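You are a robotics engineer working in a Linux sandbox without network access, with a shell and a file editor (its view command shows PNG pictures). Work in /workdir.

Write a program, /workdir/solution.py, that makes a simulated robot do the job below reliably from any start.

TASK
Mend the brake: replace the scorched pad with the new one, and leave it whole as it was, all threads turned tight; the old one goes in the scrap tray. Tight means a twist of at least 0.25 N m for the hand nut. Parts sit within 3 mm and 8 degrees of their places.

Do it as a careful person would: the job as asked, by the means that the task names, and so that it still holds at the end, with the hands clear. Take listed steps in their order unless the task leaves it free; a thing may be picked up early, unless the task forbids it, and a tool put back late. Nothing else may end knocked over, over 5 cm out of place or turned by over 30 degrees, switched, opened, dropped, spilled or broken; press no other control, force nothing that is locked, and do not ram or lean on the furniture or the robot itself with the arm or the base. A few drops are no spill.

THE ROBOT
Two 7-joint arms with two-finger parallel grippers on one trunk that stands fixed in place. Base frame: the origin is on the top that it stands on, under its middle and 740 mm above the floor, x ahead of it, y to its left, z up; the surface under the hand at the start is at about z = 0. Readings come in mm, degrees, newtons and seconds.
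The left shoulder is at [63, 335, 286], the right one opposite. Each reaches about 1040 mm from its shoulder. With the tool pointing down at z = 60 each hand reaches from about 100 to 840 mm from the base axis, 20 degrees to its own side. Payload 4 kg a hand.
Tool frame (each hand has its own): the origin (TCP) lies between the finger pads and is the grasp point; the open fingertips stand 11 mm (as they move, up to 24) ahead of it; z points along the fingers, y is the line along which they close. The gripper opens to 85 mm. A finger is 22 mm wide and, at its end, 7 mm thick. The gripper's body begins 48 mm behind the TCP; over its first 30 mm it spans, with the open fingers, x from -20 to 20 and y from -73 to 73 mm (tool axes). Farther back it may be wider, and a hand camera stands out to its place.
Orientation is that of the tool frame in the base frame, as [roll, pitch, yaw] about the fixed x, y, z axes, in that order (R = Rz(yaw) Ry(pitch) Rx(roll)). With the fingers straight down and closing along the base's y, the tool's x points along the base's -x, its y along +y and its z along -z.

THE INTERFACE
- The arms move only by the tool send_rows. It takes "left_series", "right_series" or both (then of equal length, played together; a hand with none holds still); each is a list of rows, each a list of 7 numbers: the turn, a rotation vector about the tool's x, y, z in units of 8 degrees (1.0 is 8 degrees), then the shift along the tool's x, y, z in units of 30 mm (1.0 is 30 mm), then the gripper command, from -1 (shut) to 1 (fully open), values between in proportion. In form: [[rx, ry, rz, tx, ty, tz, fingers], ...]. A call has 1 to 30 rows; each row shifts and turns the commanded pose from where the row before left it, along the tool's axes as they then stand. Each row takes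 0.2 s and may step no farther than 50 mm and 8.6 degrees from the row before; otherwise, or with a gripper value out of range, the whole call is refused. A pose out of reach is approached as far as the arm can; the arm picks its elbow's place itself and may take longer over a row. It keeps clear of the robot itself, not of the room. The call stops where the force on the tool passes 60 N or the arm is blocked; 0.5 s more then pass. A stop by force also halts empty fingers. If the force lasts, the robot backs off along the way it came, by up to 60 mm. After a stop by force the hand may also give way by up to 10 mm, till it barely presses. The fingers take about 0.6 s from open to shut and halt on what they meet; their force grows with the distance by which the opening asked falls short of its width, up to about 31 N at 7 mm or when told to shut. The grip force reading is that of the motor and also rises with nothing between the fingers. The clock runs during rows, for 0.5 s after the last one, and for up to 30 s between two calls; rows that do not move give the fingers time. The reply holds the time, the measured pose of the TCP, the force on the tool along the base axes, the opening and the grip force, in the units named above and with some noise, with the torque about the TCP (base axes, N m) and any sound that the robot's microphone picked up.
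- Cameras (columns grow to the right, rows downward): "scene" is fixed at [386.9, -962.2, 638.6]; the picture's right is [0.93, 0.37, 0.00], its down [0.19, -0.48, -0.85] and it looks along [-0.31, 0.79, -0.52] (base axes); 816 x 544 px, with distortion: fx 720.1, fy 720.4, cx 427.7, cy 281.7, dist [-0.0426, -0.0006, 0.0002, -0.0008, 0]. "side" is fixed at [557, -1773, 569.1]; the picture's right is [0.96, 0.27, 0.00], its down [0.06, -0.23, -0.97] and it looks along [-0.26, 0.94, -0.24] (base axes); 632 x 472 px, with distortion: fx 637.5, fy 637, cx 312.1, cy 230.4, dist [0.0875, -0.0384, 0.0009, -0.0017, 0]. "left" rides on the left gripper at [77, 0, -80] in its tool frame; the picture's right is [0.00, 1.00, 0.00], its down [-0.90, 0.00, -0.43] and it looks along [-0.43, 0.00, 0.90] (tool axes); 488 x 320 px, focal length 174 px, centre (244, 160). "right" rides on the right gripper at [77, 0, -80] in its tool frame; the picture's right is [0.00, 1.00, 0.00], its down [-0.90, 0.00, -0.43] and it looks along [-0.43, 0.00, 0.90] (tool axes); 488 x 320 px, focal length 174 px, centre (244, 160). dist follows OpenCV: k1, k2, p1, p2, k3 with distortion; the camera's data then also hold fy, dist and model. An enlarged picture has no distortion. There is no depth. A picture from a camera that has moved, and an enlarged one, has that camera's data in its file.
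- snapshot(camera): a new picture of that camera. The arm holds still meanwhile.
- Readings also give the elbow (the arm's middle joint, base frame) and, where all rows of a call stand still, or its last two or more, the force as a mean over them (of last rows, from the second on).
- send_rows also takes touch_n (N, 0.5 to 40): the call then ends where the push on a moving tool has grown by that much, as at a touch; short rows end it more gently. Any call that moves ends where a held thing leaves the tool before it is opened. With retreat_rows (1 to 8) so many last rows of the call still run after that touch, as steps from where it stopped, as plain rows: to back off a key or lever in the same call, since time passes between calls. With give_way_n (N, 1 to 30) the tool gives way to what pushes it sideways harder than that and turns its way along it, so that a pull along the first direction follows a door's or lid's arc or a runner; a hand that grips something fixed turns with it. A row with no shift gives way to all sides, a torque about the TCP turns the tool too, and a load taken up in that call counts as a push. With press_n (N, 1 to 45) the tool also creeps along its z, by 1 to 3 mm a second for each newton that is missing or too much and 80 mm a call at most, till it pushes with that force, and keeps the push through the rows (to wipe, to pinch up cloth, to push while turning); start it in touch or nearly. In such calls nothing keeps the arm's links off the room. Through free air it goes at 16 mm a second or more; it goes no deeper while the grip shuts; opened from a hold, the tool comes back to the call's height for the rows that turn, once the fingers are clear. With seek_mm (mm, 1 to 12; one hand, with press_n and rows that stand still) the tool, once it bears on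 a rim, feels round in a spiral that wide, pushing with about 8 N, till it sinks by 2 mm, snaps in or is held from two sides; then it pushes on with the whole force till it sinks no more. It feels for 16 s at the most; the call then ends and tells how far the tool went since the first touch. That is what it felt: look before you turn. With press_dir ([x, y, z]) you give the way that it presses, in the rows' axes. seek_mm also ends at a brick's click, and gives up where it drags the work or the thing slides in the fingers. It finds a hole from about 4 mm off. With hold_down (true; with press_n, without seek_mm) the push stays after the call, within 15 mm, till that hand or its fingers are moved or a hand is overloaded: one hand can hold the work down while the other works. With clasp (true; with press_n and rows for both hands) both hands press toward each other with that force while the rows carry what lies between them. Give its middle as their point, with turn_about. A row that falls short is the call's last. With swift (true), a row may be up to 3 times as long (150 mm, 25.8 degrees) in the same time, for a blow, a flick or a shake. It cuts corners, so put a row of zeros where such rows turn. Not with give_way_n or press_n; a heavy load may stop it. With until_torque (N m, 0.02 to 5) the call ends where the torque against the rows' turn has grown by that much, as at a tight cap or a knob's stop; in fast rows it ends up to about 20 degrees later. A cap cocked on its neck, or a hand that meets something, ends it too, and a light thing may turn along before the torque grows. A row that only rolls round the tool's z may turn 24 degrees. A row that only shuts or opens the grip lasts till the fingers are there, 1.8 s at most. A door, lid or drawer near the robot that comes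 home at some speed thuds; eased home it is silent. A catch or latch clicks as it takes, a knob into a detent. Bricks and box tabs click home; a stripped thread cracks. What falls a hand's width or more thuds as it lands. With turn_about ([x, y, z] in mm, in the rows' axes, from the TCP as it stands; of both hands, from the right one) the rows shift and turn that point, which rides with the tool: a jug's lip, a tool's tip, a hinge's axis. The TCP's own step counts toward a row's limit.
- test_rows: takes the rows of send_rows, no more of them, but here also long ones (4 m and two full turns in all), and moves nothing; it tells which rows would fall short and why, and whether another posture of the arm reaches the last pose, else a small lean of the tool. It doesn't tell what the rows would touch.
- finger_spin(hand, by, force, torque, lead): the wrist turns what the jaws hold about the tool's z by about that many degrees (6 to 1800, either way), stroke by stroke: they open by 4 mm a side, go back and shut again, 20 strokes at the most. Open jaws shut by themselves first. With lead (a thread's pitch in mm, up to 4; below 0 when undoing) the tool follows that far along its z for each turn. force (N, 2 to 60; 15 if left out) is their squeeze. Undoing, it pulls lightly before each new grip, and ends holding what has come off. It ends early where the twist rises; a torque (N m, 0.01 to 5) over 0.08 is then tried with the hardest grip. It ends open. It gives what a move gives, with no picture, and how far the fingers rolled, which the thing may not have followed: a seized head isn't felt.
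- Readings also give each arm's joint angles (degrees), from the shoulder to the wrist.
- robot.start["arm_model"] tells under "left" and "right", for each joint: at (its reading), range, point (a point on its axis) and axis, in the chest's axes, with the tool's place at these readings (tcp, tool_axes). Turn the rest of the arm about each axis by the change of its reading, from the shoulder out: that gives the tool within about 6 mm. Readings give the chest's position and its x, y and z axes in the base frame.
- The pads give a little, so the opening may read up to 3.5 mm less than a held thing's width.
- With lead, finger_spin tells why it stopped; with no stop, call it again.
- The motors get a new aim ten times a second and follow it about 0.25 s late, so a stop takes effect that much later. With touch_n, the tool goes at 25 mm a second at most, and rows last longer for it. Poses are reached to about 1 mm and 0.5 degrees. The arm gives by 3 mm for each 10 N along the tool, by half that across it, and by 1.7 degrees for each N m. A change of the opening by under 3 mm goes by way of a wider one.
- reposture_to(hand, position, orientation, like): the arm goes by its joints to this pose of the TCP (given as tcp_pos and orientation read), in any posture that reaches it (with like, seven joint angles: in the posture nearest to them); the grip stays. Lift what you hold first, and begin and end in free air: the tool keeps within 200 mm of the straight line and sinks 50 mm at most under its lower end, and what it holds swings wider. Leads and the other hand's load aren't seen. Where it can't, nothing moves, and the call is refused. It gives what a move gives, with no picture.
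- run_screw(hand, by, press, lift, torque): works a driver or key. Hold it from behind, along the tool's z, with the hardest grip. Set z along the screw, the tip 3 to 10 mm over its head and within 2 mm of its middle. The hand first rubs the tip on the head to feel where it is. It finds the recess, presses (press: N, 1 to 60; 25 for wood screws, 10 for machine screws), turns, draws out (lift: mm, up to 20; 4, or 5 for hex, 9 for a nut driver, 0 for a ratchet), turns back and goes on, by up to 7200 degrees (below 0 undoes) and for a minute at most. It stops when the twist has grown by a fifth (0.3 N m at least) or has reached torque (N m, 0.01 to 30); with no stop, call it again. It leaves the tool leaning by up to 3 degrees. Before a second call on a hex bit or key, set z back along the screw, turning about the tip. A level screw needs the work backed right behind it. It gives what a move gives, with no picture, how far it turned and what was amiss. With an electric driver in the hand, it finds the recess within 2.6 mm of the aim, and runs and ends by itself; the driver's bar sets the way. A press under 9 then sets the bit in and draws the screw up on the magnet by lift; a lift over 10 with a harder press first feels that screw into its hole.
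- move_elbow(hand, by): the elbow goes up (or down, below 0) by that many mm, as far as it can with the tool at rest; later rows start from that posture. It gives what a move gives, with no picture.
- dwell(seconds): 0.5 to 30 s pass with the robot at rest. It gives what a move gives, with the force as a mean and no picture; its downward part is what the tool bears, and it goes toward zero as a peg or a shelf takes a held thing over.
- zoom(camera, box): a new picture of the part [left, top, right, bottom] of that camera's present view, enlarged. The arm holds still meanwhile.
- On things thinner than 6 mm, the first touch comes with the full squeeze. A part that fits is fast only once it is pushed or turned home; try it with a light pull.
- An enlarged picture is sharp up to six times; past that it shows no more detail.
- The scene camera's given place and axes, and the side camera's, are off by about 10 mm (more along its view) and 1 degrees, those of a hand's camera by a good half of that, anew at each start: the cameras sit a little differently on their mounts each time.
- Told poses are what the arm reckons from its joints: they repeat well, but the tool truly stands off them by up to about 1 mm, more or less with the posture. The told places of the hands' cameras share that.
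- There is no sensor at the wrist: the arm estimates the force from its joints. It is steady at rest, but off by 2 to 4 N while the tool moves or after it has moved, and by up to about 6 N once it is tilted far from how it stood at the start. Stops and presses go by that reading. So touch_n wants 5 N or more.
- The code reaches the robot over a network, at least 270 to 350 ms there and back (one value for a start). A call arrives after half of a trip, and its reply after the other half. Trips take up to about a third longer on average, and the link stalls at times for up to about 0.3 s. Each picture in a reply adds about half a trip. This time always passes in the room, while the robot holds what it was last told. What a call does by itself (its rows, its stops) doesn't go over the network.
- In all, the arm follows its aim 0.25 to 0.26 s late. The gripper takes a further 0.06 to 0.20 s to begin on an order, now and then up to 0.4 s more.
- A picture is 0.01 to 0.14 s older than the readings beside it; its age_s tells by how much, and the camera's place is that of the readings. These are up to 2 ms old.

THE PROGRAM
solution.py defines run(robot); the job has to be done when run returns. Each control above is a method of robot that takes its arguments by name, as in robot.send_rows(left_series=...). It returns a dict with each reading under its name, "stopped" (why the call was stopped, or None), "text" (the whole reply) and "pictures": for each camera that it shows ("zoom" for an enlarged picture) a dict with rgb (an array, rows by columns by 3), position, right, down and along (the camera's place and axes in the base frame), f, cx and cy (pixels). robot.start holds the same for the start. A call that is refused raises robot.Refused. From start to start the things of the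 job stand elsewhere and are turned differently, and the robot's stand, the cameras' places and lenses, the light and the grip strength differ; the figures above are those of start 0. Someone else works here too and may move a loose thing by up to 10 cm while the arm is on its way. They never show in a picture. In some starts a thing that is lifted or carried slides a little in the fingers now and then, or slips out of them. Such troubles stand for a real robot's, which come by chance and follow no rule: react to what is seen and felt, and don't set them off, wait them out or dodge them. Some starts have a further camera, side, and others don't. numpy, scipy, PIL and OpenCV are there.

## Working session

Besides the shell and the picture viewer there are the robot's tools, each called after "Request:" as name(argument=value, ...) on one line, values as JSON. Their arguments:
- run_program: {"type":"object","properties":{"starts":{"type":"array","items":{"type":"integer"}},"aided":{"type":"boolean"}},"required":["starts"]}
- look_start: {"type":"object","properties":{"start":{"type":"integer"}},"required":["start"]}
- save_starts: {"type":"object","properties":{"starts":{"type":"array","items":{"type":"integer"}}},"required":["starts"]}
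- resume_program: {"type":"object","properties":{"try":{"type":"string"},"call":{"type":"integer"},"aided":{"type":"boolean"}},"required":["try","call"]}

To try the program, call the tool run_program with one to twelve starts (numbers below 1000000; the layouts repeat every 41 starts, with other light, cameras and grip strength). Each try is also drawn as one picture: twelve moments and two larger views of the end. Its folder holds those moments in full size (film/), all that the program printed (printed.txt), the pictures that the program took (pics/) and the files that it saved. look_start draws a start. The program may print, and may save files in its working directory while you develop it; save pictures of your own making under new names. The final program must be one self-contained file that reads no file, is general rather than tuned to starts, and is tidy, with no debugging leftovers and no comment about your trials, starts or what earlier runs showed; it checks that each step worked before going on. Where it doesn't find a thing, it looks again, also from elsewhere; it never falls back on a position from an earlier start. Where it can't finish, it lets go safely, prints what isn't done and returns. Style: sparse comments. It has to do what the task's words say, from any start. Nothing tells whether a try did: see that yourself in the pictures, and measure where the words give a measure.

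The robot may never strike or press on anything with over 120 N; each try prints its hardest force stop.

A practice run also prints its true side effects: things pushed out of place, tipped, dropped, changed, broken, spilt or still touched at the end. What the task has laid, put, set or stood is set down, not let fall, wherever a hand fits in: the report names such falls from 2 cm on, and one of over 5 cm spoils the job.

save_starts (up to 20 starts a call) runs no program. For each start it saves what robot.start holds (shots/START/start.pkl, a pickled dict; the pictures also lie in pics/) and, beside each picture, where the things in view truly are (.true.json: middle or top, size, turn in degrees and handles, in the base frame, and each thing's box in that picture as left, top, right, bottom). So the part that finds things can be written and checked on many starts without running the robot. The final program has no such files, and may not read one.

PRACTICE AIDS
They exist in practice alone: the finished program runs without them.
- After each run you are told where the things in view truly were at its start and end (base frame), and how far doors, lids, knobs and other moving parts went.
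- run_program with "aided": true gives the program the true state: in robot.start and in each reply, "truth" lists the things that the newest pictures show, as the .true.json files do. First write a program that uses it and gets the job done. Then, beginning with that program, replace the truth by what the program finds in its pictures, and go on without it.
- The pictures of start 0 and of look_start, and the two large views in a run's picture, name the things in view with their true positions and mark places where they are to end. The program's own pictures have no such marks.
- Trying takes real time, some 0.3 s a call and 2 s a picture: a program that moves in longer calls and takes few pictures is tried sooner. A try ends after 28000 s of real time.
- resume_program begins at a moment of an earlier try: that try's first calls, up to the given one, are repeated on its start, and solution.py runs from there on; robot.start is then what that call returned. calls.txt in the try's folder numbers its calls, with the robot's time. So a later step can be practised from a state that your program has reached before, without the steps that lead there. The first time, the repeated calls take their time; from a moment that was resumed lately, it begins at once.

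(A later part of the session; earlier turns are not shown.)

```bash
cd /workdir && cat src/c_room.py src/d_arm.py
```

```text
# ---------------------------------------------------------------- the room

def joined(a, b):
    """Distance to what two solids share, from the distances to each."""
    return np.hypot(np.maximum(a, 0), np.maximum(b, 0)) + np.minimum(np.maximum(a, b), 0)


def to_post(points, xy, radius, top):
    return joined(norm(points[..., :2] - xy[:2]) - radius, points[..., 2] - top)


def to_rectangle(points, place, half):
    beyond = abs(in_thing(points, place)[..., :2]) - half
    return joined(beyond[..., 0], beyond[..., 1])


def to_block(points, place, half, top):
    return joined(to_rectangle(points, place, half), points[..., 2] - top)


def to_rod(points, a, b, radius):
    t = np.clip(((points - a) * (b - a)).sum(-1) / ((b - a) ** 2).sum(-1), 0, 1)
    return norm(points - a - t[..., None] * (b - a)) - radius


def to_barrel(points, lie, radius, bottom, top):
    own = (points - lie.middle) @ lie.axes
    return joined(norm(own[..., :2]) - radius, np.maximum(bottom - own[..., 2], own[..., 2] - top))


def to_leaflet(points, place):
    x, y, z = np.moveaxis(in_thing(points, place), -1, 0)
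    slopes = [((s * y - LEAFLET_FOOT) * LEAFLET_TOP + z * run) / np.hypot(LEAFLET_TOP, run)
              for s, run in ((-1, LEAFLET_FOOT + LEAFLET_RIDGE), (1, LEAFLET_FOOT - LEAFLET_RIDGE))]
    return joined(abs(x) - LEAFLET_HALF, np.max(slopes + [z - LEAFLET_TOP], 0))


def to_mast(points):
    return np.min([to_post(points, np.zeros(2), 45, 90), to_block(points, np.array([-22.0, 0, 0]), (93, 28), 110),
                   to_rod(points, *MAST_ROD, 18)], 0)


def to_shoulder(points, shoulder):
    return np.minimum(to_post(points, shoulder, 47, shoulder[2]), norm(points - shoulder) - 60)


def highest_elbow(shoulder, wrist):
    reach = norm(wrist - shoulder)[..., None]
    ahead = (wrist - shoulder) / reach
    along = (UPPER_ARM ** 2 - FOREARM ** 2 + reach ** 2) / (2 * reach)
    above = UP - ahead[..., 2:] * ahead
    above /= norm(above)[..., None]
    return shoulder + along * ahead + np.sqrt(np.maximum(UPPER_ARM ** 2 - along ** 2, 0)) * above


SIDES = np.array([0.0, 90.0, 180.0, 270.0])


class Room:
    """What is known to be on the bench. The brake, the leaflet and the tray stand at [x, y, yaw]."""

    def __init__(self):
        self.shoulders = []
        self.brake = self.leaflet = self.tray = None
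        self.reach = None       # of the bench from the brake, to its four sides
        self.pocket = None      # the middle of the pad that is to be replaced
        self.sound_pads = None
        self.parts = {}
        self.lost = {}          # where each missing part was last known to be
        self.kept_free = []     # (for which part, spot, radius)

    @property
    def stud(self):
        return at(self.brake)

    def seat(self, part):
        return at(self.brake, part.seat) if part in STACK else self.pocket

    def seated(self, part):
        lie, seat = self.parts[part], self.seat(part)
        slack = [7, 7, 3.5] if part in STACK else 3.5
        return seat is not None and not lie.tilt and norm((lie.middle - seat) / slack) < 1

    def on_brake(self, part):
        return norm(at(self.parts[part].middle) - self.stud) < DISC[0] + part.radius

    def in_tray(self, part):
        middle = self.parts[part].middle
        return to_rectangle(middle, self.tray, TRAY_HALF) < -8 and middle[2] < TRAY_RIM

    def lose(self, part, middle):
        self.parts.pop(part, None)
        self.lost[part] = middle

    def put(self, part, lie):
        self.lost.pop(part, None)
        self.parts[part] = lie
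        resting = part.standoff(lie.tilt) + TRAY_FLOOR * self.in_tray(part)
        if self.seated(part):
            self.parts[part] = Lie(self.seat(part))
        elif abs(lie.middle[2] - resting) < 7 and to_rectangle(lie.middle, self.brake, BASE_HALF) > part.radius:
            self.parts[part] = Lie(at(lie.middle, resting), lie.tilt, lie.towards)

    def could_rest(self, part, middles):
        """Whether the part would be on something, and not inside it."""
        gap = self.gap(middles, ["shaft"] * bool(part.bore))
        borne = np.minimum(self.gap(middles), middles[..., 2] - 2) < min(np.hypot(part.radius, part.half), 25) + 2
        return borne & (gap > part.half - 6.5) & (self.to_robot(middles) > 5)

    def admits(self, part, lie):
        """Whether the part can lie like this, give or take the error of a picture."""
        sunk = -self.gap(0.8 * body_of(part).points @ lie.axes.T + lie.middle, ["shaft", "leaflet"]).min()
        return sunk < 6.5 and self.could_rest(part, lie.middle + square(2, 2, span(2, 2))).any()

    def to_robot(self, points):
        return np.min([to_mast(points)] + [to_shoulder(points, shoulder) for shoulder in self.shoulders], 0)

    def solids(self, points):
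        """For each thing: what it is, its top, and how far the points are from it, less a margin."""
        yield "leaflet", LEAFLET_TOP, to_leaflet(points, self.leaflet) - 16
        yield "brake", BASE_TOP, to_block(points, self.brake, BASE_HALF, BASE_TOP + 2) - 2
        yield "brake", DISC[2], to_post(points, self.brake, DISC[0], DISC[2]) - 2
        for radius, _, top in SHAFT:
            yield "shaft", top, to_post(points, self.brake, radius, top) - 3
        if self.sound_pads is None:
            yield "pads", PAD_TOP, to_post(points, self.brake, PLATE.radius, PAD_TOP) - 2
        else:
            for pad in self.sound_pads:
                yield "pads", PAD_TOP, to_post(points, pad, NEW_PAD.radius, PAD_TOP) - 2
        if self.tray is not None:
            wall = abs(to_rectangle(points, self.tray, TRAY_HALF) + 3) - 3
            yield "tray", TRAY_RIM, joined(wall, points[..., 2] - TRAY_RIM) - 3
        for part, lie in self.parts.items():
            for radius, bottom, top in part.barrels:
                summit = lie.middle[2] + (part.standoff(lie.tilt) if lie.tilt else top)
                yield part, summit, to_barrel(points, lie, radius, bottom, top) - 2.5

    def gap(self, points, skip=(), floor=0.0):
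        """How far the points are from the things that rise above `floor`."""
        if self.brake is None:
            return points[..., 2] - LEAFLET_TOP - 10
        return np.min([np.where(top > floor, gap, np.inf) for thing, top, gap in self.solids(points)
                       if thing not in skip], 0)

    def before_wall(self, points):
        """The wall runs along the back of the bench, behind the leaflet and both shoulders."""
        if self.brake is None:
            return points[..., 0] + 300
        limit = max(self.reach[1], in_thing(np.array(self.shoulders), self.brake)[:, 1].max() + 75)
        return limit - in_thing(points, self.brake)[..., 1]

    def footprints(self):
        """Points that must be on the bench, since something stands there."""
        feet = [circle(45, 0, 8) + at(xy) for xy in [(0, 0), *self.shoulders]]
        feet += [in_base(LEAFLET_SOLID, self.leaflet), in_base(rectangle(BASE_HALF, 0), self.brake)]
        return np.vstack(feet)

    def free_spots(self, part):
        """Middles for a part on the open bench, with the cost of each."""
        spots = square(450, 10, [3.0]) + self.stud
        inside = (self.reach - (spots - self.stud) @ level(self.brake[2] + SIDES).T).min(1) - part.radius
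        gaps = [self.gap(spots), self.to_robot(spots) - 8, to_rectangle(spots, self.tray, TRAY_HALF) - 4]
        gaps += [to_post(spots, spot, radius, np.inf) for owner, spot, radius in self.kept_free if owner is not part]
        gap = np.min(gaps, 0) - part.radius
        cost = 0.3 * norm(spots - self.stud) + 2.5 * np.maximum(32 - gap, 0) + 0.8 * np.maximum(80 - inside, 0)
        cost += sum(50 * (to_rod(at(shoulder), self.stud, spots, 110) < 0) for shoulder in self.shoulders)
        spots[:, 2] = part.half
        good = (inside > 0) & (gap > 5)
        return spots[good], cost[good]


# ---------------------------------------------------------------- the arms

HEADINGS = np.arange(-180.0, 180.0, 15.0)


@dataclass
class Hold:
    """A part in the fingers: its middle in the tool frame, and the lean that makes it upright."""
    part: Part
    offset: np.ndarray
    lean: float
    bumped: bool = False

    def poses(self, middles, headings, leans):
        """Tool poses that rest the part where it would stand at these middles: for each, each heading and lean."""
        index, heading, lean = grid(np.arange(len(middles)), headings, leans).T
        tcp = np.asarray(middles)[index.astype(int)] - tool_axes(heading, lean) @ self.offset
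        tcp[:, 2] += self.part.standoff(lean - self.lean) - self.part.half
        return np.c_[tcp, heading, lean]

    def balls(self):
        rings = np.vstack([circle(r - 7, bottom + 7, int(r / 2.5)) for r, bottom, _ in self.part.barrels])
        return np.c_[rings @ tool_axes(0.0, self.lean) + self.offset, np.full(len(rings), 8.0)]


def grasps(part, middles, headings, leans, tilted=False):
    """Tool poses for gripping a part across its width: for each middle, each heading and lean."""
    index, heading, lean = grid(np.arange(len(middles)), headings, leans).T
    depth = max(part.depth, 6.0) if tilted else part.depth - np.minimum(0.12 * abs(lean), part.depth)
    back = (tip_ahead(part.width) - depth) * np.ones(len(lean))
    return np.c_[np.asarray(middles)[index.astype(int)] - back[:, None] * tool_axes(heading, lean)[..., 2], heading, lean]


def righting(part, lie, heading):
    """The change of lean that sets a part upright, and how far it lies askew to the fingers."""
    axis = lie.axes[:, 2]
    angle = np.degrees(np.arctan2(level(heading) @ axis, axis[2]))
    askew = np.degrees(np.arcsin(np.minimum(abs(level(heading + 90) @ axis), 1)))
    return (wrap(2 * angle - 60) / 2 + 30 if part.reversible else wrap(angle - 60) + 60), askew


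class Arm:
    def __init__(self, robot, readings, room, name):
        self.robot, self.readings, self.room, self.name = robot, readings, room, name
        model = robot.start["arm_model"][name]
        self.shoulder = at(model["point"][0]) + readings["chest position"]
        self.roll_sense = np.sign(model["axis"][6][2])
        self.other = self.hold = None
        self.blocked_at = []
        self.opening = OPEN
        self.aim = self.tool()
        self.camera = HandCamera(robot.start["pictures"][name], self.aim[1])
        room.shoulders.append(self.shoulder)

    def read(self, what):
        return np.array(self.readings[f"{self.name}_{what}"], float)

    @property
    def width(self):
        return float(self.read("gripper_width"))

    def tool(self):
        return Rotation.from_euler("xyz", self.read("orientation"), degrees=True).as_matrix(), self.read("tcp_pos")

    def pose(self, tool=None):
        axes, tcp = tool or self.tool()
        return np.r_[tcp, bearing(axes[:, 1]) + 90, np.degrees(np.arcsin(axes[2, 0]))]

    def held_middle(self):
        axes, tcp = self.tool()
        return tcp + axes @ self.hold.offset

    def picture(self, target=None, radius=0.0):
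        """The whole view, or an enlarged one of what lies within `radius` of the target."""
        if target is None:
            return self.robot.snapshot(camera=self.name)["pictures"][self.name]
        axes, tcp = self.tool()
        return self.robot.zoom(camera=self.name, box=self.camera.box((target - tcp) @ axes, radius))["pictures"]["zoom"]

    def look(self, target=None, radius=75.0):
        return self.camera.view(self.picture(target, radius), self.width)

    def calibrate(self):
        axes, tcp = self.tool()
        self.camera.calibrate(self.picture(tcp - 8 * axes[:, 2], 46), self.width)

    # ---- moving

    def row(self, turn=(0, 0, 0), shift=(0, 0, 0)):
        return [float(v) for v in (*np.divide(turn, 8), *np.divide(shift, 30), 2 * self.opening / OPEN - 1)]

    def rows_through(self, poses):
        rows, (axes, tcp) = [], self.aim
        for pose in poses:
            ahead = tool_axes(pose[3], pose[4])
            rows.append(self.row(Rotation.from_matrix(axes.T @ ahead).as_rotvec(degrees=True), (pose[:3] - tcp) @ axes))
            axes, tcp = ahead, pose[:3]
        return rows

    def rows_to(self, goal, step=40.0):
        start = self.pose(self.aim)
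        change = np.r_[goal[:3] - start[:3], wrap(goal[3:] - start[3:])]
        count = int(max(norm(change[:3]) / step, norm(change[3:]) / 7.5)) + 1
        return self.rows_through(start + change * np.arange(1, count + 1)[:, None] / count)

    def rows_round(self, angle, rise):
        """Rows that turn the upright tool counter-clockwise, as seen from above, and raise it."""
        count = int(abs(angle) / 20.5) + 1
        return [self.row((0, 0, -angle / count), (0, 0, -rise / count))] * count

    def play(self, rows, **options):
        self.readings.update(self.robot.send_rows(**{f"{self.name}_series": rows}, **options))

    def send(self, rows, **options):
        """Plays the rows; gives "touch" or "short" if they did not all run, else None."""
        for first in range(0, len(rows), 30):
            axes, tcp = start = self.aim
            self.play(rows[first:first + 30], **options)
            for row in np.array(rows[first:first + 30]):
                axes, tcp = axes @ rotation(8 * row[:3]), tcp + axes @ (30 * row[3:6])
            self.aim = axes, tcp
            stopped, short = self.readings["stopped"], "out of reach" in self.readings["text"]
            if stopped and "row's line" in stopped:
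                way = (tcp - start[1]) / max(norm(tcp - start[1]), 1e-6)
                self.aim = axes, start[1] + way * ((self.tool()[1] - start[1]) @ way)
            elif stopped or short:
                self.aim = self.tool()
            if self.hold and self.width < 6:
                self.lose_hold()
            if stopped and not options:
                raise Blocked(f"the {self.name} arm was stopped: {stopped}")
            if stopped or short:
                return "touch" if stopped else "short"
        return None

    def mend_drift(self):
        self.aim = self.aim[0], self.aim[1] + 0.3 * (self.tool()[1] - self.aim[1])

    def lose_hold(self):
        part = self.hold.part
        self.release(part.opening)
        self.aim = self.tool()
        raise Trouble(f"the {part.name} slipped out of the fingers")

    def line(self, goal, step=15.0):
        if self.send(self.rows_to(goal, step)):
            raise Trouble(f"the {self.name} hand fell short")

    def rise(self, by):
        self.line(raised(self.pose(self.aim), by))

    def feel_down(self, height, force=8.0):
        """Lowers the tool to this height or till it touches; gives how far above it the tool ended."""
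        pose = self.pose(self.aim)
        if self.send(self.rows_to(raised(pose, height - pose[2]), 4.0), touch_n=force) == "short":
            raise Trouble(f"the {self.name} hand fell short")
        return self.pose()[2] - height

    def seek(self, width):
        self.send([self.row()] * 3, press_n=8, seek_mm=width, press_dir=[float(v) for v in -self.tool()[0][2]])
        self.aim = self.tool()

    def set_fingers(self, opening):
        self.opening = opening
        self.send([self.row()])

    def take_hold(self, part, lie):
        axes, tcp = self.tool()
        heading, lean = self.pose(self.aim)[3:]
        self.hold = Hold(part, (lie.middle - tcp) @ axes * [1, 0, 1], lean + righting(part, lie, heading)[0])
        del self.room.parts[part]

    def release(self, opening):
        """Opens the fingers. The part counts as lost till it is seen again."""
        self.room.lose(self.hold.part, self.held_middle())
        self.hold, self.opening = None, opening
        self.play([self.row()])

    def raise_elbow(self):
        axes, tcp = self.tool()
        if norm(self.read("elbow") - highest_elbow(self.shoulder, tcp - WRIST * axes[:, 2])) > 70:
            self.readings.update(self.robot.move_elbow(hand=self.name, by=300))

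    # ---- planning

    def to_arm(self, points):
        axes, tcp = self.tool()
        elbow, wrist = self.read("elbow"), tcp - WRIST * axes[:, 2]
        return np.min([to_rod(points, self.shoulder, elbow, 50), to_rod(points, elbow, wrist, 50),
                       to_rod(points, wrist, tcp, 60),
                       to_rod(points, tcp - 70 * axes[:, 2], tcp - 150 * axes[:, 2], 100)], 0)

    def balls(self, opening):
        return np.vstack([hand_balls(opening), self.hold.balls()]) if self.hold else hand_balls(opening)

    def clearance(self, poses, balls, skip=(), floor=0.0):
        """The least room to spare, in reach and round the arm, at each pose."""
        axes, tcp = tool_axes(poses[:, 3], poses[:, 4]), poses[:, :3]
        hand, radii = tcp[:, None] + balls[:, :3] @ axes.transpose(0, 2, 1), balls[:, 3]
        wrist = tcp - WRIST * axes[..., 2]
        elbow = highest_elbow(self.shoulder, wrist)
        links = ([self.shoulder + t * (elbow - self.shoulder) for t in (0.4, 0.6, 0.8, 1.0)]
                 + [elbow + t * (wrist - elbow) for t in (0.25, 0.5, 0.75)])
        points = np.concatenate([hand, np.stack(links, 1)], 1)
        gaps = [self.room.gap(points, skip, floor), self.room.before_wall(points), to_mast(points) - 4,
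                to_shoulder(points, self.other.shoulder) - 2]
        if "arm" not in skip:
            gaps.append(self.other.to_arm(points) - 2)
        around = np.min(gaps, 0) - np.r_[radii, np.full(len(links), 50.0)]
        own = np.minimum(to_shoulder(hand, self.shoulder), to_rod(hand, self.shoulder, elbow[:, None], 50)) - radii
        over_bench = (hand[..., 2] - radii)[:, radii > 10].min(1) - 8
        sway = self.room.before_wall(elbow) - min(120, self.room.before_wall(self.shoulder) - 35)
        reach = norm(wrist - self.shoulder)
        bend = np.degrees(np.arccos(np.clip(((wrist - elbow) * axes[..., 2]).sum(1) / FOREARM, -1, 1)))
        twist = wrap(poses[:, 3] - bearing(wrist - self.shoulder))
        return np.min([around.min(1), own.min(1) - 2, np.where(over_bench < 0, over_bench, np.inf),
                       sway, reach - 248, 728 - reach, 2 * (114 - bend), 168 - abs(twist)], 0)

    def spare(self, goals, rise, opening, skip=()):
        """The empty hand's clearance on the way down to each goal; what lies under the fingertips is no matter."""
        balls, heights = hand_balls(opening), np.linspace(0, rise, 1 + int(rise / 30 + 0.9))
        floor = (goals[:, 2:3] + tool_axes(goals[:, 3], goals[:, 4])[:, 2] @ balls[:, :3].T - balls[:, 3]).min(1)
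        return np.min([self.clearance(raised(goals, by), balls, skip, floor[:, None] + 1) for by in heights], 0)

    def polar(self, pose):
        """[radius, azimuth, z, twist, lean] about the arm's base."""
        out = pose[:2] - self.shoulder[:2]
        return np.array([norm(out), bearing(out), pose[2], wrap(pose[3] - bearing(out)), pose[4]])

    def trail(self, knots, step):
        """Poses through polar knots, at most `step` mm and a fifth as many degrees apart."""
        points = []
        for a, b in zip(knots, knots[1:]):
            d = b - a
            length = norm([d[0], np.radians(d[1]) * max(a[0], b[0]), d[2]])
            count = int(np.ceil(max(length, 5 * np.hypot(d[1] + d[3], d[4])) / step - 1e-3))
            points += [a + d * (i + 1) / count for i in range(count)]
        radius, azimuth, z, twist, lean = np.array(points or knots[-1:]).T
        return np.c_[self.shoulder[:2] + radius[:, None] * level(azimuth)[:, :2], z, azimuth + twist, lean]

    def routes(self, goal, barred):
        """Clear routes that shun the barred poses: up, round and down, drawn in if need be, or by a third place."""
        a, b = self.polar(self.pose(self.aim)), self.polar(goal)
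        roll = self.roll_sense * self.read("joint angles")[6]
        a[3] = roll + wrap(a[3] - roll)
        lowest = max(a[2], b[2])

        def mixed(place, z, turn):
            return np.r_[place[:2], z, turn[3:]]

        def plain_shapes():
            heights = [lowest] + [z for z in (80, 110, 150, 190, 240, 300, 370) if z > lowest + 10]
            for z, inward in sorted(grid(heights, [0, 50, 110, 190]), key=sum):
                up, over = mixed(a, z, a), mixed(b, z, b)
                start, end = (np.r_[min(a[0], b[0]) - inward if inward else p[0], p[1:]] for p in (up, over))
                for between in ([], [mixed(start, z, b)], [mixed(end, z, a)]):
                    yield [up, start, *between, end, over]

        def odd_shapes():
            chance = np.random.default_rng(0)
            for spread in np.linspace(0.3, 1.3, 150):
                via = (a + b) / 2 + spread * chance.normal(size=5) * [90, 12, 0, 60, 5]
                za, via[2], zb = chance.uniform([a[2], lowest, b[2]], lowest + 160 * spread)
                yield [mixed(a, za, a), mixed(via, via[2], a if chance.random() < 0.5 else via), via, mixed(b, zb, b)]

        def clear(knots, least):
            return all(self.clearance(self.trail(knots, step), balls).min() > least - 2 for step in (60, 14))

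        balls = self.balls(max(self.width, self.opening))
        ends = self.clearance(np.array([self.pose(self.aim), goal]), balls)
        for shapes, wanted in ((plain_shapes, 18.0), (plain_shapes, 6.0), (odd_shapes, 6.0)):
            least = np.clip(ends.min(), 1.0, wanted)
            for shape in shapes():
                route = self.trail([a, *shape, b], 39)
                if not near_any(route[1:-1], barred) and clear([*shape, b], least) and clear([a, shape[0]], min(ends[0], least)):
                    yield route

    def shortfalls(self, poses):
        """Those of the poses that the arm says it would not reach in passing through them."""
        poses = poses[::-len(poses) // 30][::-1]
        text = self.robot.test_rows(**{f"{self.name}_series": self.rows_through(poses)})["text"]
        rows = text.partition("would fall short")[2].partition("(")[0]
        return [poses[int(row) - 1] for row in re.findall(r"\d+", rows)]

    def detour(self, spots):
        """The cost of places that the mast cuts off from this arm."""
        return 400.0 * (np.sign(self.shoulder[1]) * bearing(spots[:, :2] - self.shoulder[:2]) < -106)

    def ranked(self, goals, cost, rise, opening, skip):
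        """The goals that are clear, the best first."""
        twist = wrap(goals[:, 3] - bearing(goals[:, :2] - self.shoulder[:2]))
        cost = cost + 0.08 * abs(twist - self.polar(self.pose())[3]) + 0.04 * abs(twist) + self.detour(goals)
        order, found = np.argsort(cost), []
        for some in np.array_split(order, len(order) // 600 + 1):
            spare = self.spare(goals[some], rise, opening, skip)
            found += [(cost[i] + 2.5 * max(22 - s, 0), i) for i, s in zip(some, spare) if s > 0]
            if len(found) > 150:
                break
        return goals[[i for _, i in sorted(found)]]

    def follow(self, route):
        """Tells whether the arm got through. Where it is blocked, it goes back a little and shuns that place."""
        passed = np.vstack([self.pose(self.aim), route])
        try:
            return not self.send(self.rows_through(route))
        except Blocked:
            off = passed - self.pose()
            here = (norm(off[:, :3]) + 5 * norm(wrap(off[:, 3:]))).argmin()
            self.blocked_at.append(passed[here])
            for pose in passed[:here][::-1][:3]:
                self.line(pose)
            raise

    def travel(self, goals, rise):
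        """Goes to `rise` above the first goal that a route leads to and gives that goal; None if there is none."""
        self.raise_elbow()
        failed, barred = list(self.blocked_at), list(self.blocked_at)
        for goal in goals:
            if len(failed) > 14 or near_any(goal[None], failed):
                continue
            for route in islice(self.routes(raised(goal, rise), barred), 7):
                short = self.shortfalls(np.vstack([route, goal]))
                if not short and self.follow(route):
                    self.mend_drift()
                    return goal
                if not short or norm(short[-1] - goal) < 1e-6:
                    break
                barred += short
            failed.append(goal)
        return None

    def approach(self, goals, cost=0.0, rise=0.0, opening=None, skip=()):
        """Goes to `rise` above the best goal that can be reached and gives that goal; None if there is none."""
        opening = self.hold.part.opening if self.hold else opening or self.opening
        goals = self.ranked(goals, cost, rise, opening, skip)
        if not len(goals):
            return None
        self.opening = SHUT if self.hold else opening
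        goal = self.travel(goals, rise)
        if goal is None and self.travel(goals[:20], rise + 100) is not None:
            goal = self.travel(goals, rise)
        if not self.hold and abs(self.width - opening) > 4:
            self.set_fingers(opening)
        return goal

    def go(self, *args, **options):
        goal = self.approach(*args, **options)
        if goal is None:
            raise Trouble(f"the {self.name} arm finds no way there")
        return goal

    def stand_aside(self, places):
        """Moves hand and elbow away from where the other arm is to work."""
        here = self.polar(self.pose())
        radius, azimuth, twist = grid([320, 400, 480], span(160, 10), [np.clip(here[3], -140, 140)]).T
        tcp = at(self.shoulder, 305) + radius[:, None] * level(azimuth)
        elbow = highest_elbow(self.shoulder, tcp + WRIST * UP)
        off = [norm(p[:, None, :2] - np.array(places)[:, :2]).min(1) for p in (elbow, tcp)]
        cost = 0.25 * abs(azimuth - here[1]) - np.minimum(off[0], 350) - 0.5 * np.minimum(off[1], 450)
        self.go(np.c_[tcp, azimuth + twist, 0 * twist], cost)
        self.raise_elbow()


def near_any(poses, others):
    return any(((norm(poses[:, :3] - other[:3]) < 30) & (norm(wrap(poses[:, 3:] - other[3:]) * [1, 4]) < 20)).any()
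               for other in others)
```

```bash
cd /workdir && cat src/e_look.py
```

```text
# ---------------------------------------------------------------- looking

HIGH, LOW, NEAR = 300.0, 190.0, 165.0


class Lookout:
    """Finds the things and keeps the room up to date."""

    def __init__(self, robot):
        self.robot, self.room = robot, Room()
        readings = dict(robot.start)
        left, right = self.arms = [Arm(robot, readings, self.room, name) for name in ("left", "right")]
        left.other, right.other = right, left
        self.main = self.arm = left
        self.views = []         # wide ones, of the search in hand
        self.viewpoints = []
        self.just_found = set()

    def use(self, arm, *places):
        if arm is not self.arm:
            self.arm.stand_aside([self.room.stud, *places])
            self.arm = arm

    def fixed_views(self):
        names = [name for name in ("scene", "side") if name in self.robot.start["pictures"]]
        return [View(self.robot.snapshot(camera=name)["pictures"][name]) for name in names]

    def of_bench(self, view):
        for solid in (in_base(LEAFLET_SOLID, self.room.leaflet), *MAST_SOLIDS):
            view.hide(solid)
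        return view

    def overlook(self, target, height):
        """Brings a hand's camera over a place, to see it from a new side; tells whether it could."""
        for arm in (self.arm, self.arm.other)[:1 if self.arm.hold else 2]:
            goals, cost = self.lookouts(arm, target, height)
            if not (arm.spare(goals, 0, arm.opening, ["arm"]) > 0).any():
                continue
            self.use(arm, target)
            if arm.approach(goals, cost) is not None:
                axes, tcp = arm.tool()
                self.viewpoints.append((target, tcp + axes @ HAND_CAMERA))
                return True
        return False

    def lookouts(self, arm, target, height):
        """Tool poses from which the hand's camera sees a place, and their costs."""
        goals = grid(span(280, 40) + target[0], span(280, 40) + target[1], [height, height + 60], HEADINGS[::2], [0.0])
        axes = tool_axes(goals[:, 3], goals[:, 4])
        ray = goals[:, :3] + axes @ HAND_CAMERA - target
        right, down, along = np.einsum("ni,nij->jn", -ray, axes @ HAND_CAMERA_AXES)
        framed = (abs(right) < 0.7 * along) & (-0.6 * along < down) & (down < -0.05 * along)
        goals, ray = goals[framed], ray[framed]
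        line = target + np.linspace(0.1, 0.9, 12)[:, None] * ray[:, None]
        blocked = np.min([self.room.to_robot(line), self.room.gap(line, ["shaft", *STACK[1:]]) + 12], (0, 2)) < 12

        def angle_to(way):
            return np.degrees(np.arccos(np.clip(ray @ way / norm(ray) / norm(way), -1, 1)))

        cost = 1.5 * abs(angle_to(UP) - 18) + 0.3 * goals[:, 2] + 200 * blocked + 0.05 * norm(goals[:, :3] - arm.pose()[:3])
        for seen, eye in self.viewpoints:
            if norm(seen - target) < 40:
                cost += 4 * np.maximum(38 - angle_to(eye - target), 0)
        return goals, cost

    def widen_search(self, place):
        """Adds a view of the bench round a place, from a new side."""
        self.overlook(at(place, 20), HIGH)
        self.views = self.views[-8:] + [self.of_bench(self.arm.look())]

    # ---- the brake, the leaflet, the bench and the tray

    def survey(self):
        pictures = self.robot.start["pictures"]
        self.views = [View(pictures[name]) for name in ("scene", "side") if name in pictures]
        for arm in self.arms:
            arm.camera.calibrate(pictures[arm.name], arm.width)
            self.views.append(arm.camera.view(pictures[arm.name], arm.width))
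        homes, tried = [arm.pose() for arm in self.arms], []

        def untried(spots):
            return np.prod([norm(spots - spot) > 70 for spot in tried], 0)

        for x, turn in ((250, 0), (330, 70), (200, -70), (330, 140), (200, -140)):
            for arm, (_, y, _, heading, _) in zip(self.arms, homes):
                goals = grid(x + span(40, 40), np.clip(y, -500, 500) + span(40, 40), [380], heading + turn + span(20, 20), [0])
                arm.approach(goals, norm(goals - goals.mean(0)))
                arm.calibrate()
            self.views += [arm.look() for arm in self.arms] + self.fixed_views()
            for near in vote(self.views, brake_look, untried):
                if self.place_brake(near):
                    return
                tried.append(near)
        raise Trouble("the brake is not in sight")

    def look_round(self, spot):
        arm, views = self.main, []
        out = bearing(spot - arm.shoulder)
        for twist in np.sign(arm.polar(arm.pose())[3]) * np.array([115, 0, -115]):
            back, across, turn = grid(np.arange(0.0, 220, 40), span(80, 40), span(30, 10)).T
            tcp = at(spot, HIGH + 5) - back[:, None] * level(out) + across[:, None] * level(out + 90)
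            if arm.approach(np.c_[tcp, out + twist + turn, 0 * turn], 0.3 * np.hypot(back, across) + abs(turn)) is not None:
                views.append(arm.look())
        return views

    def place_brake(self, near):
        room = self.room
        self.main = self.arm = max(self.arms, key=lambda arm: norm(at(arm.shoulder) - near))
        self.main.other.stand_aside([near])
        close = self.look_round(near)
        self.views += close + self.fixed_views()
        results = [align(view, WHOLE_BRAKE, near, 45, 5, np.arange(0.0, 90, 7.5)) for view in close]
        brake, met = max(results, key=lambda result: result[1], default=(None, 0))
        if met < 0.5:
            return False
        room.leaflet, met = find_leaflet(self.views, brake)
        if met < 0.5:
            self.views += self.look_round(at(brake + room.leaflet) / 2)
            room.leaflet, _ = find_leaflet(self.views, brake)
        brake[2] += 90 * np.round(wrap(room.leaflet[2] - brake[2]) / 90)
        room.brake = brake
        self.views = [self.of_bench(view) for view in self.views]
        by_hand = [view for view in self.views if not view.fixed]
        room.reach = np.array([bench_reach(by_hand, brake, side, room.footprints()) for side in SIDES])
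        room.parts = {part: Lie(room.seat(part)) for part in STACK}
        return True

    def tray_in(self, views):
        """Looks for the tray in these views; tells whether it is there."""
        for near in vote(views, tray_look, count=2):
            results = [measure_tray(view, near) for view in views
                       if not view.fixed and view.share("red", near + patch(30, 20)) > 0.4]
            tray, merit = max(results, key=lambda result: result[1], default=(None, 0))
            if merit > 0.3:
                self.room.tray = tray
                return True
        return False

    def find_tray(self):
        for _ in range(4):
            if self.views and self.tray_in(self.views):
                return
            self.views += [self.of_bench(view) for view in self.fixed_views()]
            self.widen_search((vote(self.views, tray_look) or [self.room.stud])[0])
        raise Trouble("the scrap tray is not in sight")

    def centre_on_nut(self):
        """Sights the nut from two sides, which tells the stud's place from the error in the camera's."""
        arm, room, rows, places = self.main, self.room, [], []
        goals = raised(grasps(NUT, [room.seat(NUT)], HEADINGS, [0.0]), 45)
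        for side in (90, -90):
            arm.go(goals, abs(wrap(HEADINGS - bearing(room.stud - arm.shoulder) - side)), opening=NUT.opening)
            seen = measure_shifted(arm.look(room.seat(NUT)), NUT, room.parts[NUT], 10)
            if seen is None:
                raise Trouble("the hand nut is not in sight")
            rows.append(np.c_[np.eye(2), arm.tool()[0][:2, :2]])
            places.append(seen.middle[:2])
        solved = np.linalg.lstsq(np.vstack(rows + [0.2 * np.eye(4)[2:]]), np.r_[(*places, [0, 0])], rcond=None)[0]
        room.brake[:2] = solved[:2]
        arm.camera.eye = arm.camera.eye - at(solved[2:])
        room.parts.update({part: Lie(room.seat(part)) for part in STACK})

    def find_scorched_pad(self):
        arm, room = self.main, self.room
        self.use(arm)
        self.overlook(at(room.brake, PAD_TOP), NEAR)
        view = arm.look(at(room.brake, 35), 90)
        place, met = align(view, OPEN_BRAKE, room.stud, 2, 2, np.arange(0.0, 60, 3))
        pads = in_base(POCKETS, at(room.brake, place[2]))
        sound = view.share("orange", pads[:, None] + patch(9, NEW_PAD.half))
        if met < 0.4 or np.sort(sound)[1] - sound.min() < 0.3:
            raise Trouble("no scorched pad stands out")
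        room.pocket, room.sound_pads = pads[sound.argmin()], np.delete(pads, sound.argmin(), 0)
        room.parts[OLD_PAD] = Lie(room.pocket)

    # ---- the loose parts

    def find(self, part):
        """Searches for a lost part: where its colour shows, where it last was, and on the brake."""
        room, last, tried = self.room, at(self.room.lost[part]), []

        def likely(spots):
            high = spots + 15 * UP
            vacant = (room.gap(high, ["tray"]) > 0) & (room.to_robot(high) > 0)
            visits = sum(norm(spots - seen * [1, 1, 0]) < 35 for seen, _ in self.viewpoints)
            return vacant * np.exp(-norm(spots - last) / 300) * 0.7 ** visits

        if self.viewpoints:
            self.views += [self.of_bench(view) for view in self.fixed_views()]
        self.widen_search(last)
        for near in vote(self.views, part_look(part), likely, 2) + [last, room.stud]:
            if any(norm(near - spot) < 25 for spot in tried):
                continue
            tried.append(near)
            lie = self.examine(part, near)
            if lie:
                room.put(part, lie)
                self.just_found.add(part)
                self.views, self.viewpoints = [], []
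                return
        raise Trouble(f"the {part.name} is not to be found")

    def examine(self, part, near):
        """The lie of a part that rests on anything near this place, from two sides; None if it is not there."""
        target, views = at(near, 30), []
        for _ in range(2):
            if not self.overlook(target, LOW):
                return None
            views.append(self.arm.look(target, 90 + part.radius))
        middles = square(60, 4, np.arange(part.half, 125, 4)) + near
        lies = measure_tumbled(views, part, middles[self.room.could_rest(part, middles)])
        return next((lie for lie in lies if self.room.admits(part, lie)), None)

    def sight(self, part, lie, half=12.0):
        """Measures a part from close above. It is lost if it is not within `half` of this lie."""
        seen = measure_shifted(self.arm.look(lie.middle), part, lie, half)
        trusted = part in self.just_found
        self.just_found.discard(part)
        if not seen and not trusted:
            self.room.lose(part, lie.middle)
            raise Trouble(f"the {part.name} is not where it should be")
        self.room.put(part, seen or lie)
```

```bash
cd /workdir && cat src/f_job.py
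```

```text
# ---------------------------------------------------------------- handling

HOVER = 38.0
OVER_SHAFT = 119.0
LEANS = np.array([0.0, -6, 6, -12, 12, -18, 18, -24, 24, -29])
TILTS = span(40, 8)


class Handler(Lookout):
    """Picks parts up and sets them down."""

    def __init__(self, robot):
        super().__init__(robot)
        self.seat_grasps = {}
        self.snags = {}

    def seat_headings(self, part):
        if part in STACK:
            return HEADINGS
        return (bearing(self.room.pocket - self.room.stud) + grid([0, 180], span(4, 4)).sum(1))

    def way_in(self, part, middle):
        """How far above its place a part has to be brought, and what the fingers rightly come close to."""
        if norm(at(middle) - self.room.stud) < min(part.radius, 20) + 8:
            return max(OVER_SHAFT + part.half - middle[2], 12.0), [part, "shaft"]
        in_pocket = self.room.pocket is not None and norm(middle - self.room.pocket) < 3.5
        return HOVER, [part] + ["pads"] * bool(in_pocket)

    def pick(self, part, leans):
        """Takes a part from where it lies; False if this arm cannot get at it."""
        arm, room = self.arm, self.room
        lie, seated = room.parts[part], room.seated(part)
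        headings = self.seat_headings(part) if seated else lie.towards + HEADINGS
        leans = [lean for lean in leans if not seated or abs(lean) <= (0 if part in STACK else 12)]
        goals = grasps(part, [lie.middle], headings, leans, lie.tilt > 30)
        shallow = np.repeat([0.0, 5.0] if lie.tilt > 30 else [0.0], len(goals))
        goals = np.resize(goals, (len(shallow), 5)) + np.outer(shallow, np.eye(5)[2])
        turn, askew = righting(part, lie, goals[:, 3])
        cost = 3 * abs(goals[:, 4] + turn) + 5 * askew + 20 * shallow
        for heading in self.snags.get(part, ()):
            cost += 80 * (abs(wrap(2 * (goals[:, 3] - heading))) < 50)
        rise, skip = self.way_in(part, lie.middle)
        goal = arm.approach(goals, cost, rise, part.opening, skip)
        if goal is None and (arm.spare(goals, rise, part.opening, [*skip, "arm"]) > 0).any():
            arm.other.stand_aside([room.stud, lie.middle])
            goal = arm.approach(goals, cost, rise, part.opening, skip)
        if goal is None:
            return False
        if not seated:
            self.sight(part, lie)
            goal[:3] += room.parts[part].middle - lie.middle
            arm.line(raised(goal, rise))
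        self.grip(part, goal, rise)
        if seated:
            self.seat_grasps[part] = goal
        if arm.send(arm.rows_to(raised(goal, rise), 5.0), touch_n=22):
            arm.release(part.opening)
            arm.line(raised(goal, rise))
            raise Trouble(f"the {part.name} does not come free")
        return True

    def grip(self, part, goal, rise):
        arm, lie = self.arm, self.room.parts[part]
        if arm.feel_down(goal[2]) < 4:
            arm.set_fingers(SHUT)
            if arm.width > 8 if lie.tilt else abs(arm.width - part.width) < 4:
                arm.take_hold(part, lie)
                return
            arm.set_fingers(part.opening)
        self.snags.setdefault(part, []).append(goal[3])
        self.room.lose(part, lie.middle)
        arm.line(raised(goal, rise))
        raise Trouble(f"the fingers did not get hold of the {part.name}")

    def take(self, part):
        """Takes a part with whichever hand gets at it."""
        for arm in (self.main, self.main.other):
            self.use(arm, self.room.parts[part].middle)
            if self.pick(part, LEANS):
                return
        self.room.lose(part, self.room.parts[part].middle)
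        raise Trouble(f"the {part.name} is out of reach")

    def fetch(self, arm, part, leans):
        """Gets a part into this hand, by way of a better place if need be."""
        for _ in range(4):
            lie = self.room.parts[part]
            self.use(arm, lie.middle)
            if (part is OLD_PAD or not lie.tilt) and self.pick(part, leans):
                return
            self.room.kept_free.append((None, lie.middle, 0.0))
            self.take(part)
            self.set_aside(arm, leans[0])
        raise Trouble(f"the {part.name} cannot be brought within reach")

    def parking(self, part, taker, lean):
        """Free spots that the arm in use reaches and where the taker can grip the part again, with their costs."""
        spots, cost = self.room.free_spots(part)
        cost = cost + taker.detour(spots)
        order, good = np.argsort(cost), []

        def spare(arm, some, leans):
            goals = grasps(part, spots[some], HEADINGS[::2], leans)
            skip = [part] if arm is self.arm else [part, "arm"]
            return arm.spare(goals, HOVER, part.opening, skip).reshape(len(some), -1).max(1)

        for some in np.array_split(order, len(order) // 60 + 1) if len(order) else ():
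            least = spare(taker, some, [lean])
            if self.arm is not taker:
                cost[some] += self.arm.detour(spots[some])
                least = np.minimum(least, spare(self.arm, some, [0.0]))
            good += [(cost[i] + 2 * max(20 - s, 0), i) for i, s in zip(some, least) if s > 5]
            if len(good) > 80:
                break
        if not good:
            raise Trouble(f"there is no room for the {part.name}")
        cost, index = zip(*sorted(good)[:80])
        return spots[list(index)], np.array(cost)

    def carry(self, middles, cost, rise):
        """Brings the held part over the best of these places, as upright as can be; None if there is no way."""
        hold = self.arm.hold
        goals = hold.poses(middles, HEADINGS, np.clip(hold.lean, -30, 60) + TILTS)
        cost = np.repeat(cost, len(goals) // len(middles)) + 0.2 * hold.part.radius * abs(goals[:, 4] - hold.lean)
        return self.arm.approach(goals, cost, rise)

    def lay_down(self, goal, rise, floor=0.0):
        """Lowers the held part till it rests, lets go and looks at it."""
        arm, hold = self.arm, self.arm.hold
        early = arm.feel_down(goal[2] - 10, 7) - 10
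        spot = at(arm.held_middle(), floor + hold.part.half)
        if not -7 < early < (18 if hold.bumped else 7):
            hold.bumped = True
            self.room.kept_free.append((None, spot, 20.0))
            arm.line(raised(goal, rise))
            raise Trouble(f"the {hold.part.name} does not come to rest there")
        arm.release(hold.part.opening)
        arm.line(raised(goal, rise))
        self.sight(hold.part, Lie(spot), 20)

    def set_aside(self, taker, lean=0.0):
        part = self.arm.hold.part
        goal = self.carry(*self.parking(part, taker, lean), HOVER)
        if goal is None:
            raise Trouble(f"there is no way to set the {part.name} down")
        self.lay_down(goal, HOVER)

    def start_afresh(self):
        """Empties the hand and finds what is lost."""
        if self.arm.hold:
            self.set_aside(self.arm)
        elif self.arm.opening == SHUT:
            self.arm.set_fingers(NUT.opening)
        for part in list(self.room.lost):
            self.find(part)

    def let_go(self):
        arm = self.arm
        if arm.hold:
            arm.feel_down(0.0)
            arm.release(arm.hold.part.opening)
        arm.set_fingers(max(arm.opening, NUT.opening))
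        arm.rise(max(LOW - arm.pose()[2], 0.0))


# ---------------------------------------------------------------- the job

TIGHT = 0.6
PULL = 6.0
TRIES = 8


class Job(Handler):
    def __init__(self, robot):
        super().__init__(robot)
        self.threaded = True

    # ---- the nut

    @property
    def nut_height(self):
        return self.room.parts[NUT].middle[2]

    def nut_poses(self, headings):
        return grasps(NUT, [at(self.room.brake, self.nut_height)], headings, [0.0])

    def swing(self):
        """The headings between which the hand can turn the nut."""
        headings = bearing(self.room.stud - self.main.shoulder) + span(150, 5)
        spare = self.main.spare(grasps(NUT, [self.room.seat(NUT)], headings, [0.0]), 45, NUT.opening, [NUT, "shaft"])
        for count in range(37, 8, -2):
            worst = np.lib.stride_tricks.sliding_window_view(spare, count).min(1)
            merit = np.minimum(worst, 25) - 0.1 * abs(np.arange(len(worst)) - len(worst) / 2)
            if worst.max() > (8 if count > 19 else 2):
                first = np.where(worst > 2, merit, -99).argmax()
                return headings[first], headings[first + count - 1]
        raise Trouble("there is no room to turn the nut")

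    def angle_to(self, heading):
        """How far the hand has to turn to get to this heading, the way that its wrist can."""
        out = bearing(self.room.stud - self.main.shoulder)
        return wrap(heading - out) - wrap(self.main.pose(self.main.aim)[3] - out)

    def reach_nut(self, first, last):
        arm = self.main
        self.use(arm)
        goals = self.nut_poses(np.linspace(first, last, 10))
        goal = arm.go(goals, abs(goals[:, 3] - first), 45, NUT.opening, [NUT, "shaft"])
        if arm.feel_down(goal[2]) > 4:
            arm.line(raised(goal, 45))
            self.room.lose(NUT, self.room.parts[NUT].middle)
            raise Trouble("the fingers do not get round the hand nut")

    def return_stroke(self, heading):
        arm = self.main
        arm.opening = NUT.opening
        rows = [arm.row()] + arm.rows_to(self.nut_poses([arm.pose(arm.aim)[3]])[0])
        arm.send(rows + arm.rows_round(self.angle_to(heading), 0.0))
        arm.mend_drift()

    def stroke(self, heading, push=0.0, **options):
        """Grips the nut and turns it to the heading; gives how far it turned and how the call ended."""
        arm, angle = self.main, self.angle_to(heading)
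        arm.opening = SHUT
        rows = [arm.row()] + [arm.row(shift=(0, 0, push))] * bool(push) + arm.rows_round(angle, PITCH * angle / 360)
        ended = arm.send(rows, **options)
        if abs(arm.width - NUT.width) > 4:
            raise Trouble("the fingers are not round the hand nut")
        return angle - self.angle_to(heading), ended

    def nut_turned(self, angle):
        self.room.parts[NUT] = Lie(at(self.room.brake, min(self.nut_height + PITCH * angle / 360, THREAD_START)))

    def nut_follows_pull(self):
        arm, height = self.main, self.main.pose()[2]
        arm.send([arm.row(shift=(0, 0, arm.aim[1][2] - height - PULL))] + [arm.row()] * 3)
        return arm.pose()[2] - height > 0.55 * PULL

    def unscrew(self):
        arm, (low, high) = self.main, self.swing()
        self.reach_nut(low, high)
        left_to_turn = 360 * ((THREAD_START - self.nut_height) / PITCH + 3)
        while left_to_turn > 0:
            self.return_stroke(low)
            angle, ended = self.stroke(high)
            if angle < 20:
                raise Trouble("the hand cannot turn the nut")
            left_to_turn -= angle
            self.nut_turned(angle)
            if ended:
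                high = low + angle - 8
            below = arm.pose()[2] - THREAD_START
            if self.nut_height > THREAD_START - 1.2 and self.nut_follows_pull():
                self.threaded = False
                arm.take_hold(NUT, Lie(arm.pose()[:3] - below * UP))
                arm.rise(OVER_SHAFT + NUT.half - THREAD_START - PULL)
                return
        raise Trouble("the nut does not come off")

    def start_thread(self):
        arm, (low, high) = self.main, self.swing()
        self.fetch(arm, NUT, [0.0])
        headings = np.linspace(low + 30, high, 8)
        hover = self.lower_onto(NUT, at(self.room.brake, THREAD_START), headings, high - headings, 5)
        angle, _ = self.stroke(low, push=4.0)
        if self.nut_follows_pull():
            arm.rise(hover[2] - arm.pose()[2])
            raise Trouble("the nut has not caught the thread")
        arm.hold, self.threaded = None, True
        self.room.parts[NUT] = Lie(at(self.room.brake, THREAD_START + PITCH * angle / 360))

    def screw_down(self):
        arm, (low, high) = self.main, self.swing()
        if self.threaded:
            self.reach_nut(high, low)
        else:
            self.start_thread()
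        stalls = 0
        while self.nut_height > NUT.seat - 2:
            self.return_stroke(high)
            angle, ended = self.stroke(low, until_torque=0.4)
            self.nut_turned(angle)
            if ended and self.nut_height < NUT.seat + 2.5:
                break
            stalls += bool(ended)
            if ended == "short":
                low = high + min(angle + 8, -30)
            if stalls > 3:
                arm.set_fingers(NUT.opening)
                self.unscrew()
                raise Trouble("the nut binds before it is home")
        self.return_stroke((low + high) / 2)

    def tighten(self):
        arm = self.main
        self.screw_down()
        for _ in range(5):
            arm.readings.update(self.robot.finger_spin(hand=arm.name, by=540, force=40, torque=TIGHT, lead=PITCH))
            arm.aim, arm.opening = arm.tool(), max(arm.width, NUT.width + 8)
            if "rose to the torque" in (arm.readings["stopped"] or ""):
                break
        else:
            raise Trouble("the nut does not get tight")
        arm.rise(45)
        self.sight(NUT, Lie(self.room.seat(NUT)))
        if not self.room.seated(NUT):
            raise Trouble("the nut is tight but not home")

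    # ---- the other parts

    def make_room(self):
        self.room.kept_free.append((PLATE, self.parking(PLATE, self.main, 0.0)[0][0], PLATE.radius))

    def find_new_pad(self):
        if NEW_PAD not in self.room.parts:
            self.room.lose(NEW_PAD, self.room.stud)
            self.find(NEW_PAD)

    def take_off(self, part):
        if not self.room.on_brake(part):
            return
        if part is NUT and self.threaded:
            self.unscrew()
        else:
            self.take(part)
        self.set_aside(self.main)
        self.room.kept_free = [entry for entry in self.room.kept_free if entry[0] is not part]

    def over_tray(self):
        """Brings the held part over the tray, wherever that now stands; None if this arm has no way there."""
        room, rise = self.room, HOVER + TRAY_RIM
        for _ in range(3):
            tray = room.tray
            spots = in_base(grid(span(24, 12), span(12, 12), [TRAY_FLOOR + OLD_PAD.half]), tray)
            crowded = room.gap(spots, ["tray"]) < OLD_PAD.radius + 2
            goal = self.carry(spots, 0.6 * norm(spots - spots.mean(0)) + 500 * crowded, rise)
            if goal is None:
                return None
            self.views = [self.of_bench(self.arm.look())]
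            self.find_tray()
            self.views, self.viewpoints = [], []
            still_over = norm(raised(goal, rise)[:3] - self.arm.pose()[:3]) < 5
            if still_over and norm(at(room.tray - tray)) < 9 and abs(wrap(2 * (room.tray[2] - tray[2]))) < 20:
                return goal
        raise Trouble("the scrap tray does not stay put")

    def scrap(self):
        for arm in (self.main, self.main.other):
            if self.room.in_tray(OLD_PAD):
                return
            self.fetch(arm, OLD_PAD, LEANS)
            goal = self.over_tray()
            if goal is None:
                self.set_aside(arm.other)
            else:
                self.lay_down(goal, HOVER + TRAY_RIM, TRAY_FLOOR)
        if not self.room.in_tray(OLD_PAD):
            raise Trouble("the scorched pad is not in the tray")

    def lower_onto(self, part, middle, headings, cost, slack):
        """Brings the held part down to its place, feeling for the way in; gives the pose above it."""
        arm = self.main
        rise, skip = self.way_in(part, middle)
        goal = arm.go(arm.hold.poses([middle], headings, [arm.hold.lean]), cost, rise, skip=skip)
        early = arm.feel_down(goal[2] - 6, 9) - 6
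        if early > slack / 4:
            arm.seek(5 if part is NEW_PAD else 7)
            early = arm.feel_down(goal[2] - 6, 9) - 6
        if early > slack:
            arm.rise(rise - early)
            raise Trouble(f"the {part.name} does not go into its place")
        return raised(goal, rise)

    def put_in(self, part):
        arm, room = self.main, self.room
        if room.seated(part):
            return
        *_, heading, lean = self.seat_grasps[OLD_PAD if part is NEW_PAD else part]
        self.fetch(arm, part, [lean])
        headings = self.seat_headings(part)
        hover = self.lower_onto(part, room.seat(part), headings, 0.3 * abs(wrap(headings - heading)), 7)
        home = arm.held_middle()[2] < part.seat + 3
        arm.release(part.opening)
        arm.rise(hover[2] - arm.pose()[2])
        if part is NEW_PAD:
            self.overlook(room.pocket, NEAR)
        if home:
            self.sight(part, Lie(room.seat(part)))
        else:
            self.find(part)
        if not room.seated(part):
            raise Trouble(f"the {part.name} does not sit in its place")

    def check_tray(self):
        lie = self.room.parts[OLD_PAD]
        if self.overlook(lie.middle, LOW):
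            self.tray_in([self.of_bench(self.arm.look())])
            self.sight(OLD_PAD, lie)
        self.scrap()

    def steps(self):
        return ([("find the brake", self.survey), ("find the scrap tray", self.find_tray),
                 ("find the new pad", self.find_new_pad), ("find room for the parts", self.make_room),
                 ("centre on the nut", self.centre_on_nut)]
                + [(f"take off the {part.name}", self.take_off, part) for part in STACK[::-1]]
                + [("pick out the scorched pad", self.find_scorched_pad), ("put it in the scrap tray", self.scrap)]
                + [(f"put in the {part.name}", self.put_in, part) for part in (NEW_PAD, *STACK[:-1])]
                + [("screw the hand nut tight", self.tighten), ("check the scrap tray", self.check_tray),
                   ("move the hand clear", self.let_go)])

    def achieve(self, step, *args):
        """Tries a step till it has worked; tells whether it has."""
        for _ in range(TRIES):
            try:
                self.start_afresh()
                step(*args)
                self.just_found, self.viewpoints = set(), []
                return True
            except Exception as trouble:
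                print(f"Setback: {trouble}.")
        return False


def run(robot):
    job = Job(robot)
    steps = job.steps()
    while steps and job.achieve(*steps[0][1:]):
        del steps[0]
    if not steps:
        print("The brake is mended.")
        return
    print("Not done:", "; ".join(name for name, *_ in steps))
    try:
        job.let_go()
    except (Trouble, robot.Refused) as trouble:
        print(f"The hand is not clear: {trouble}.")
```

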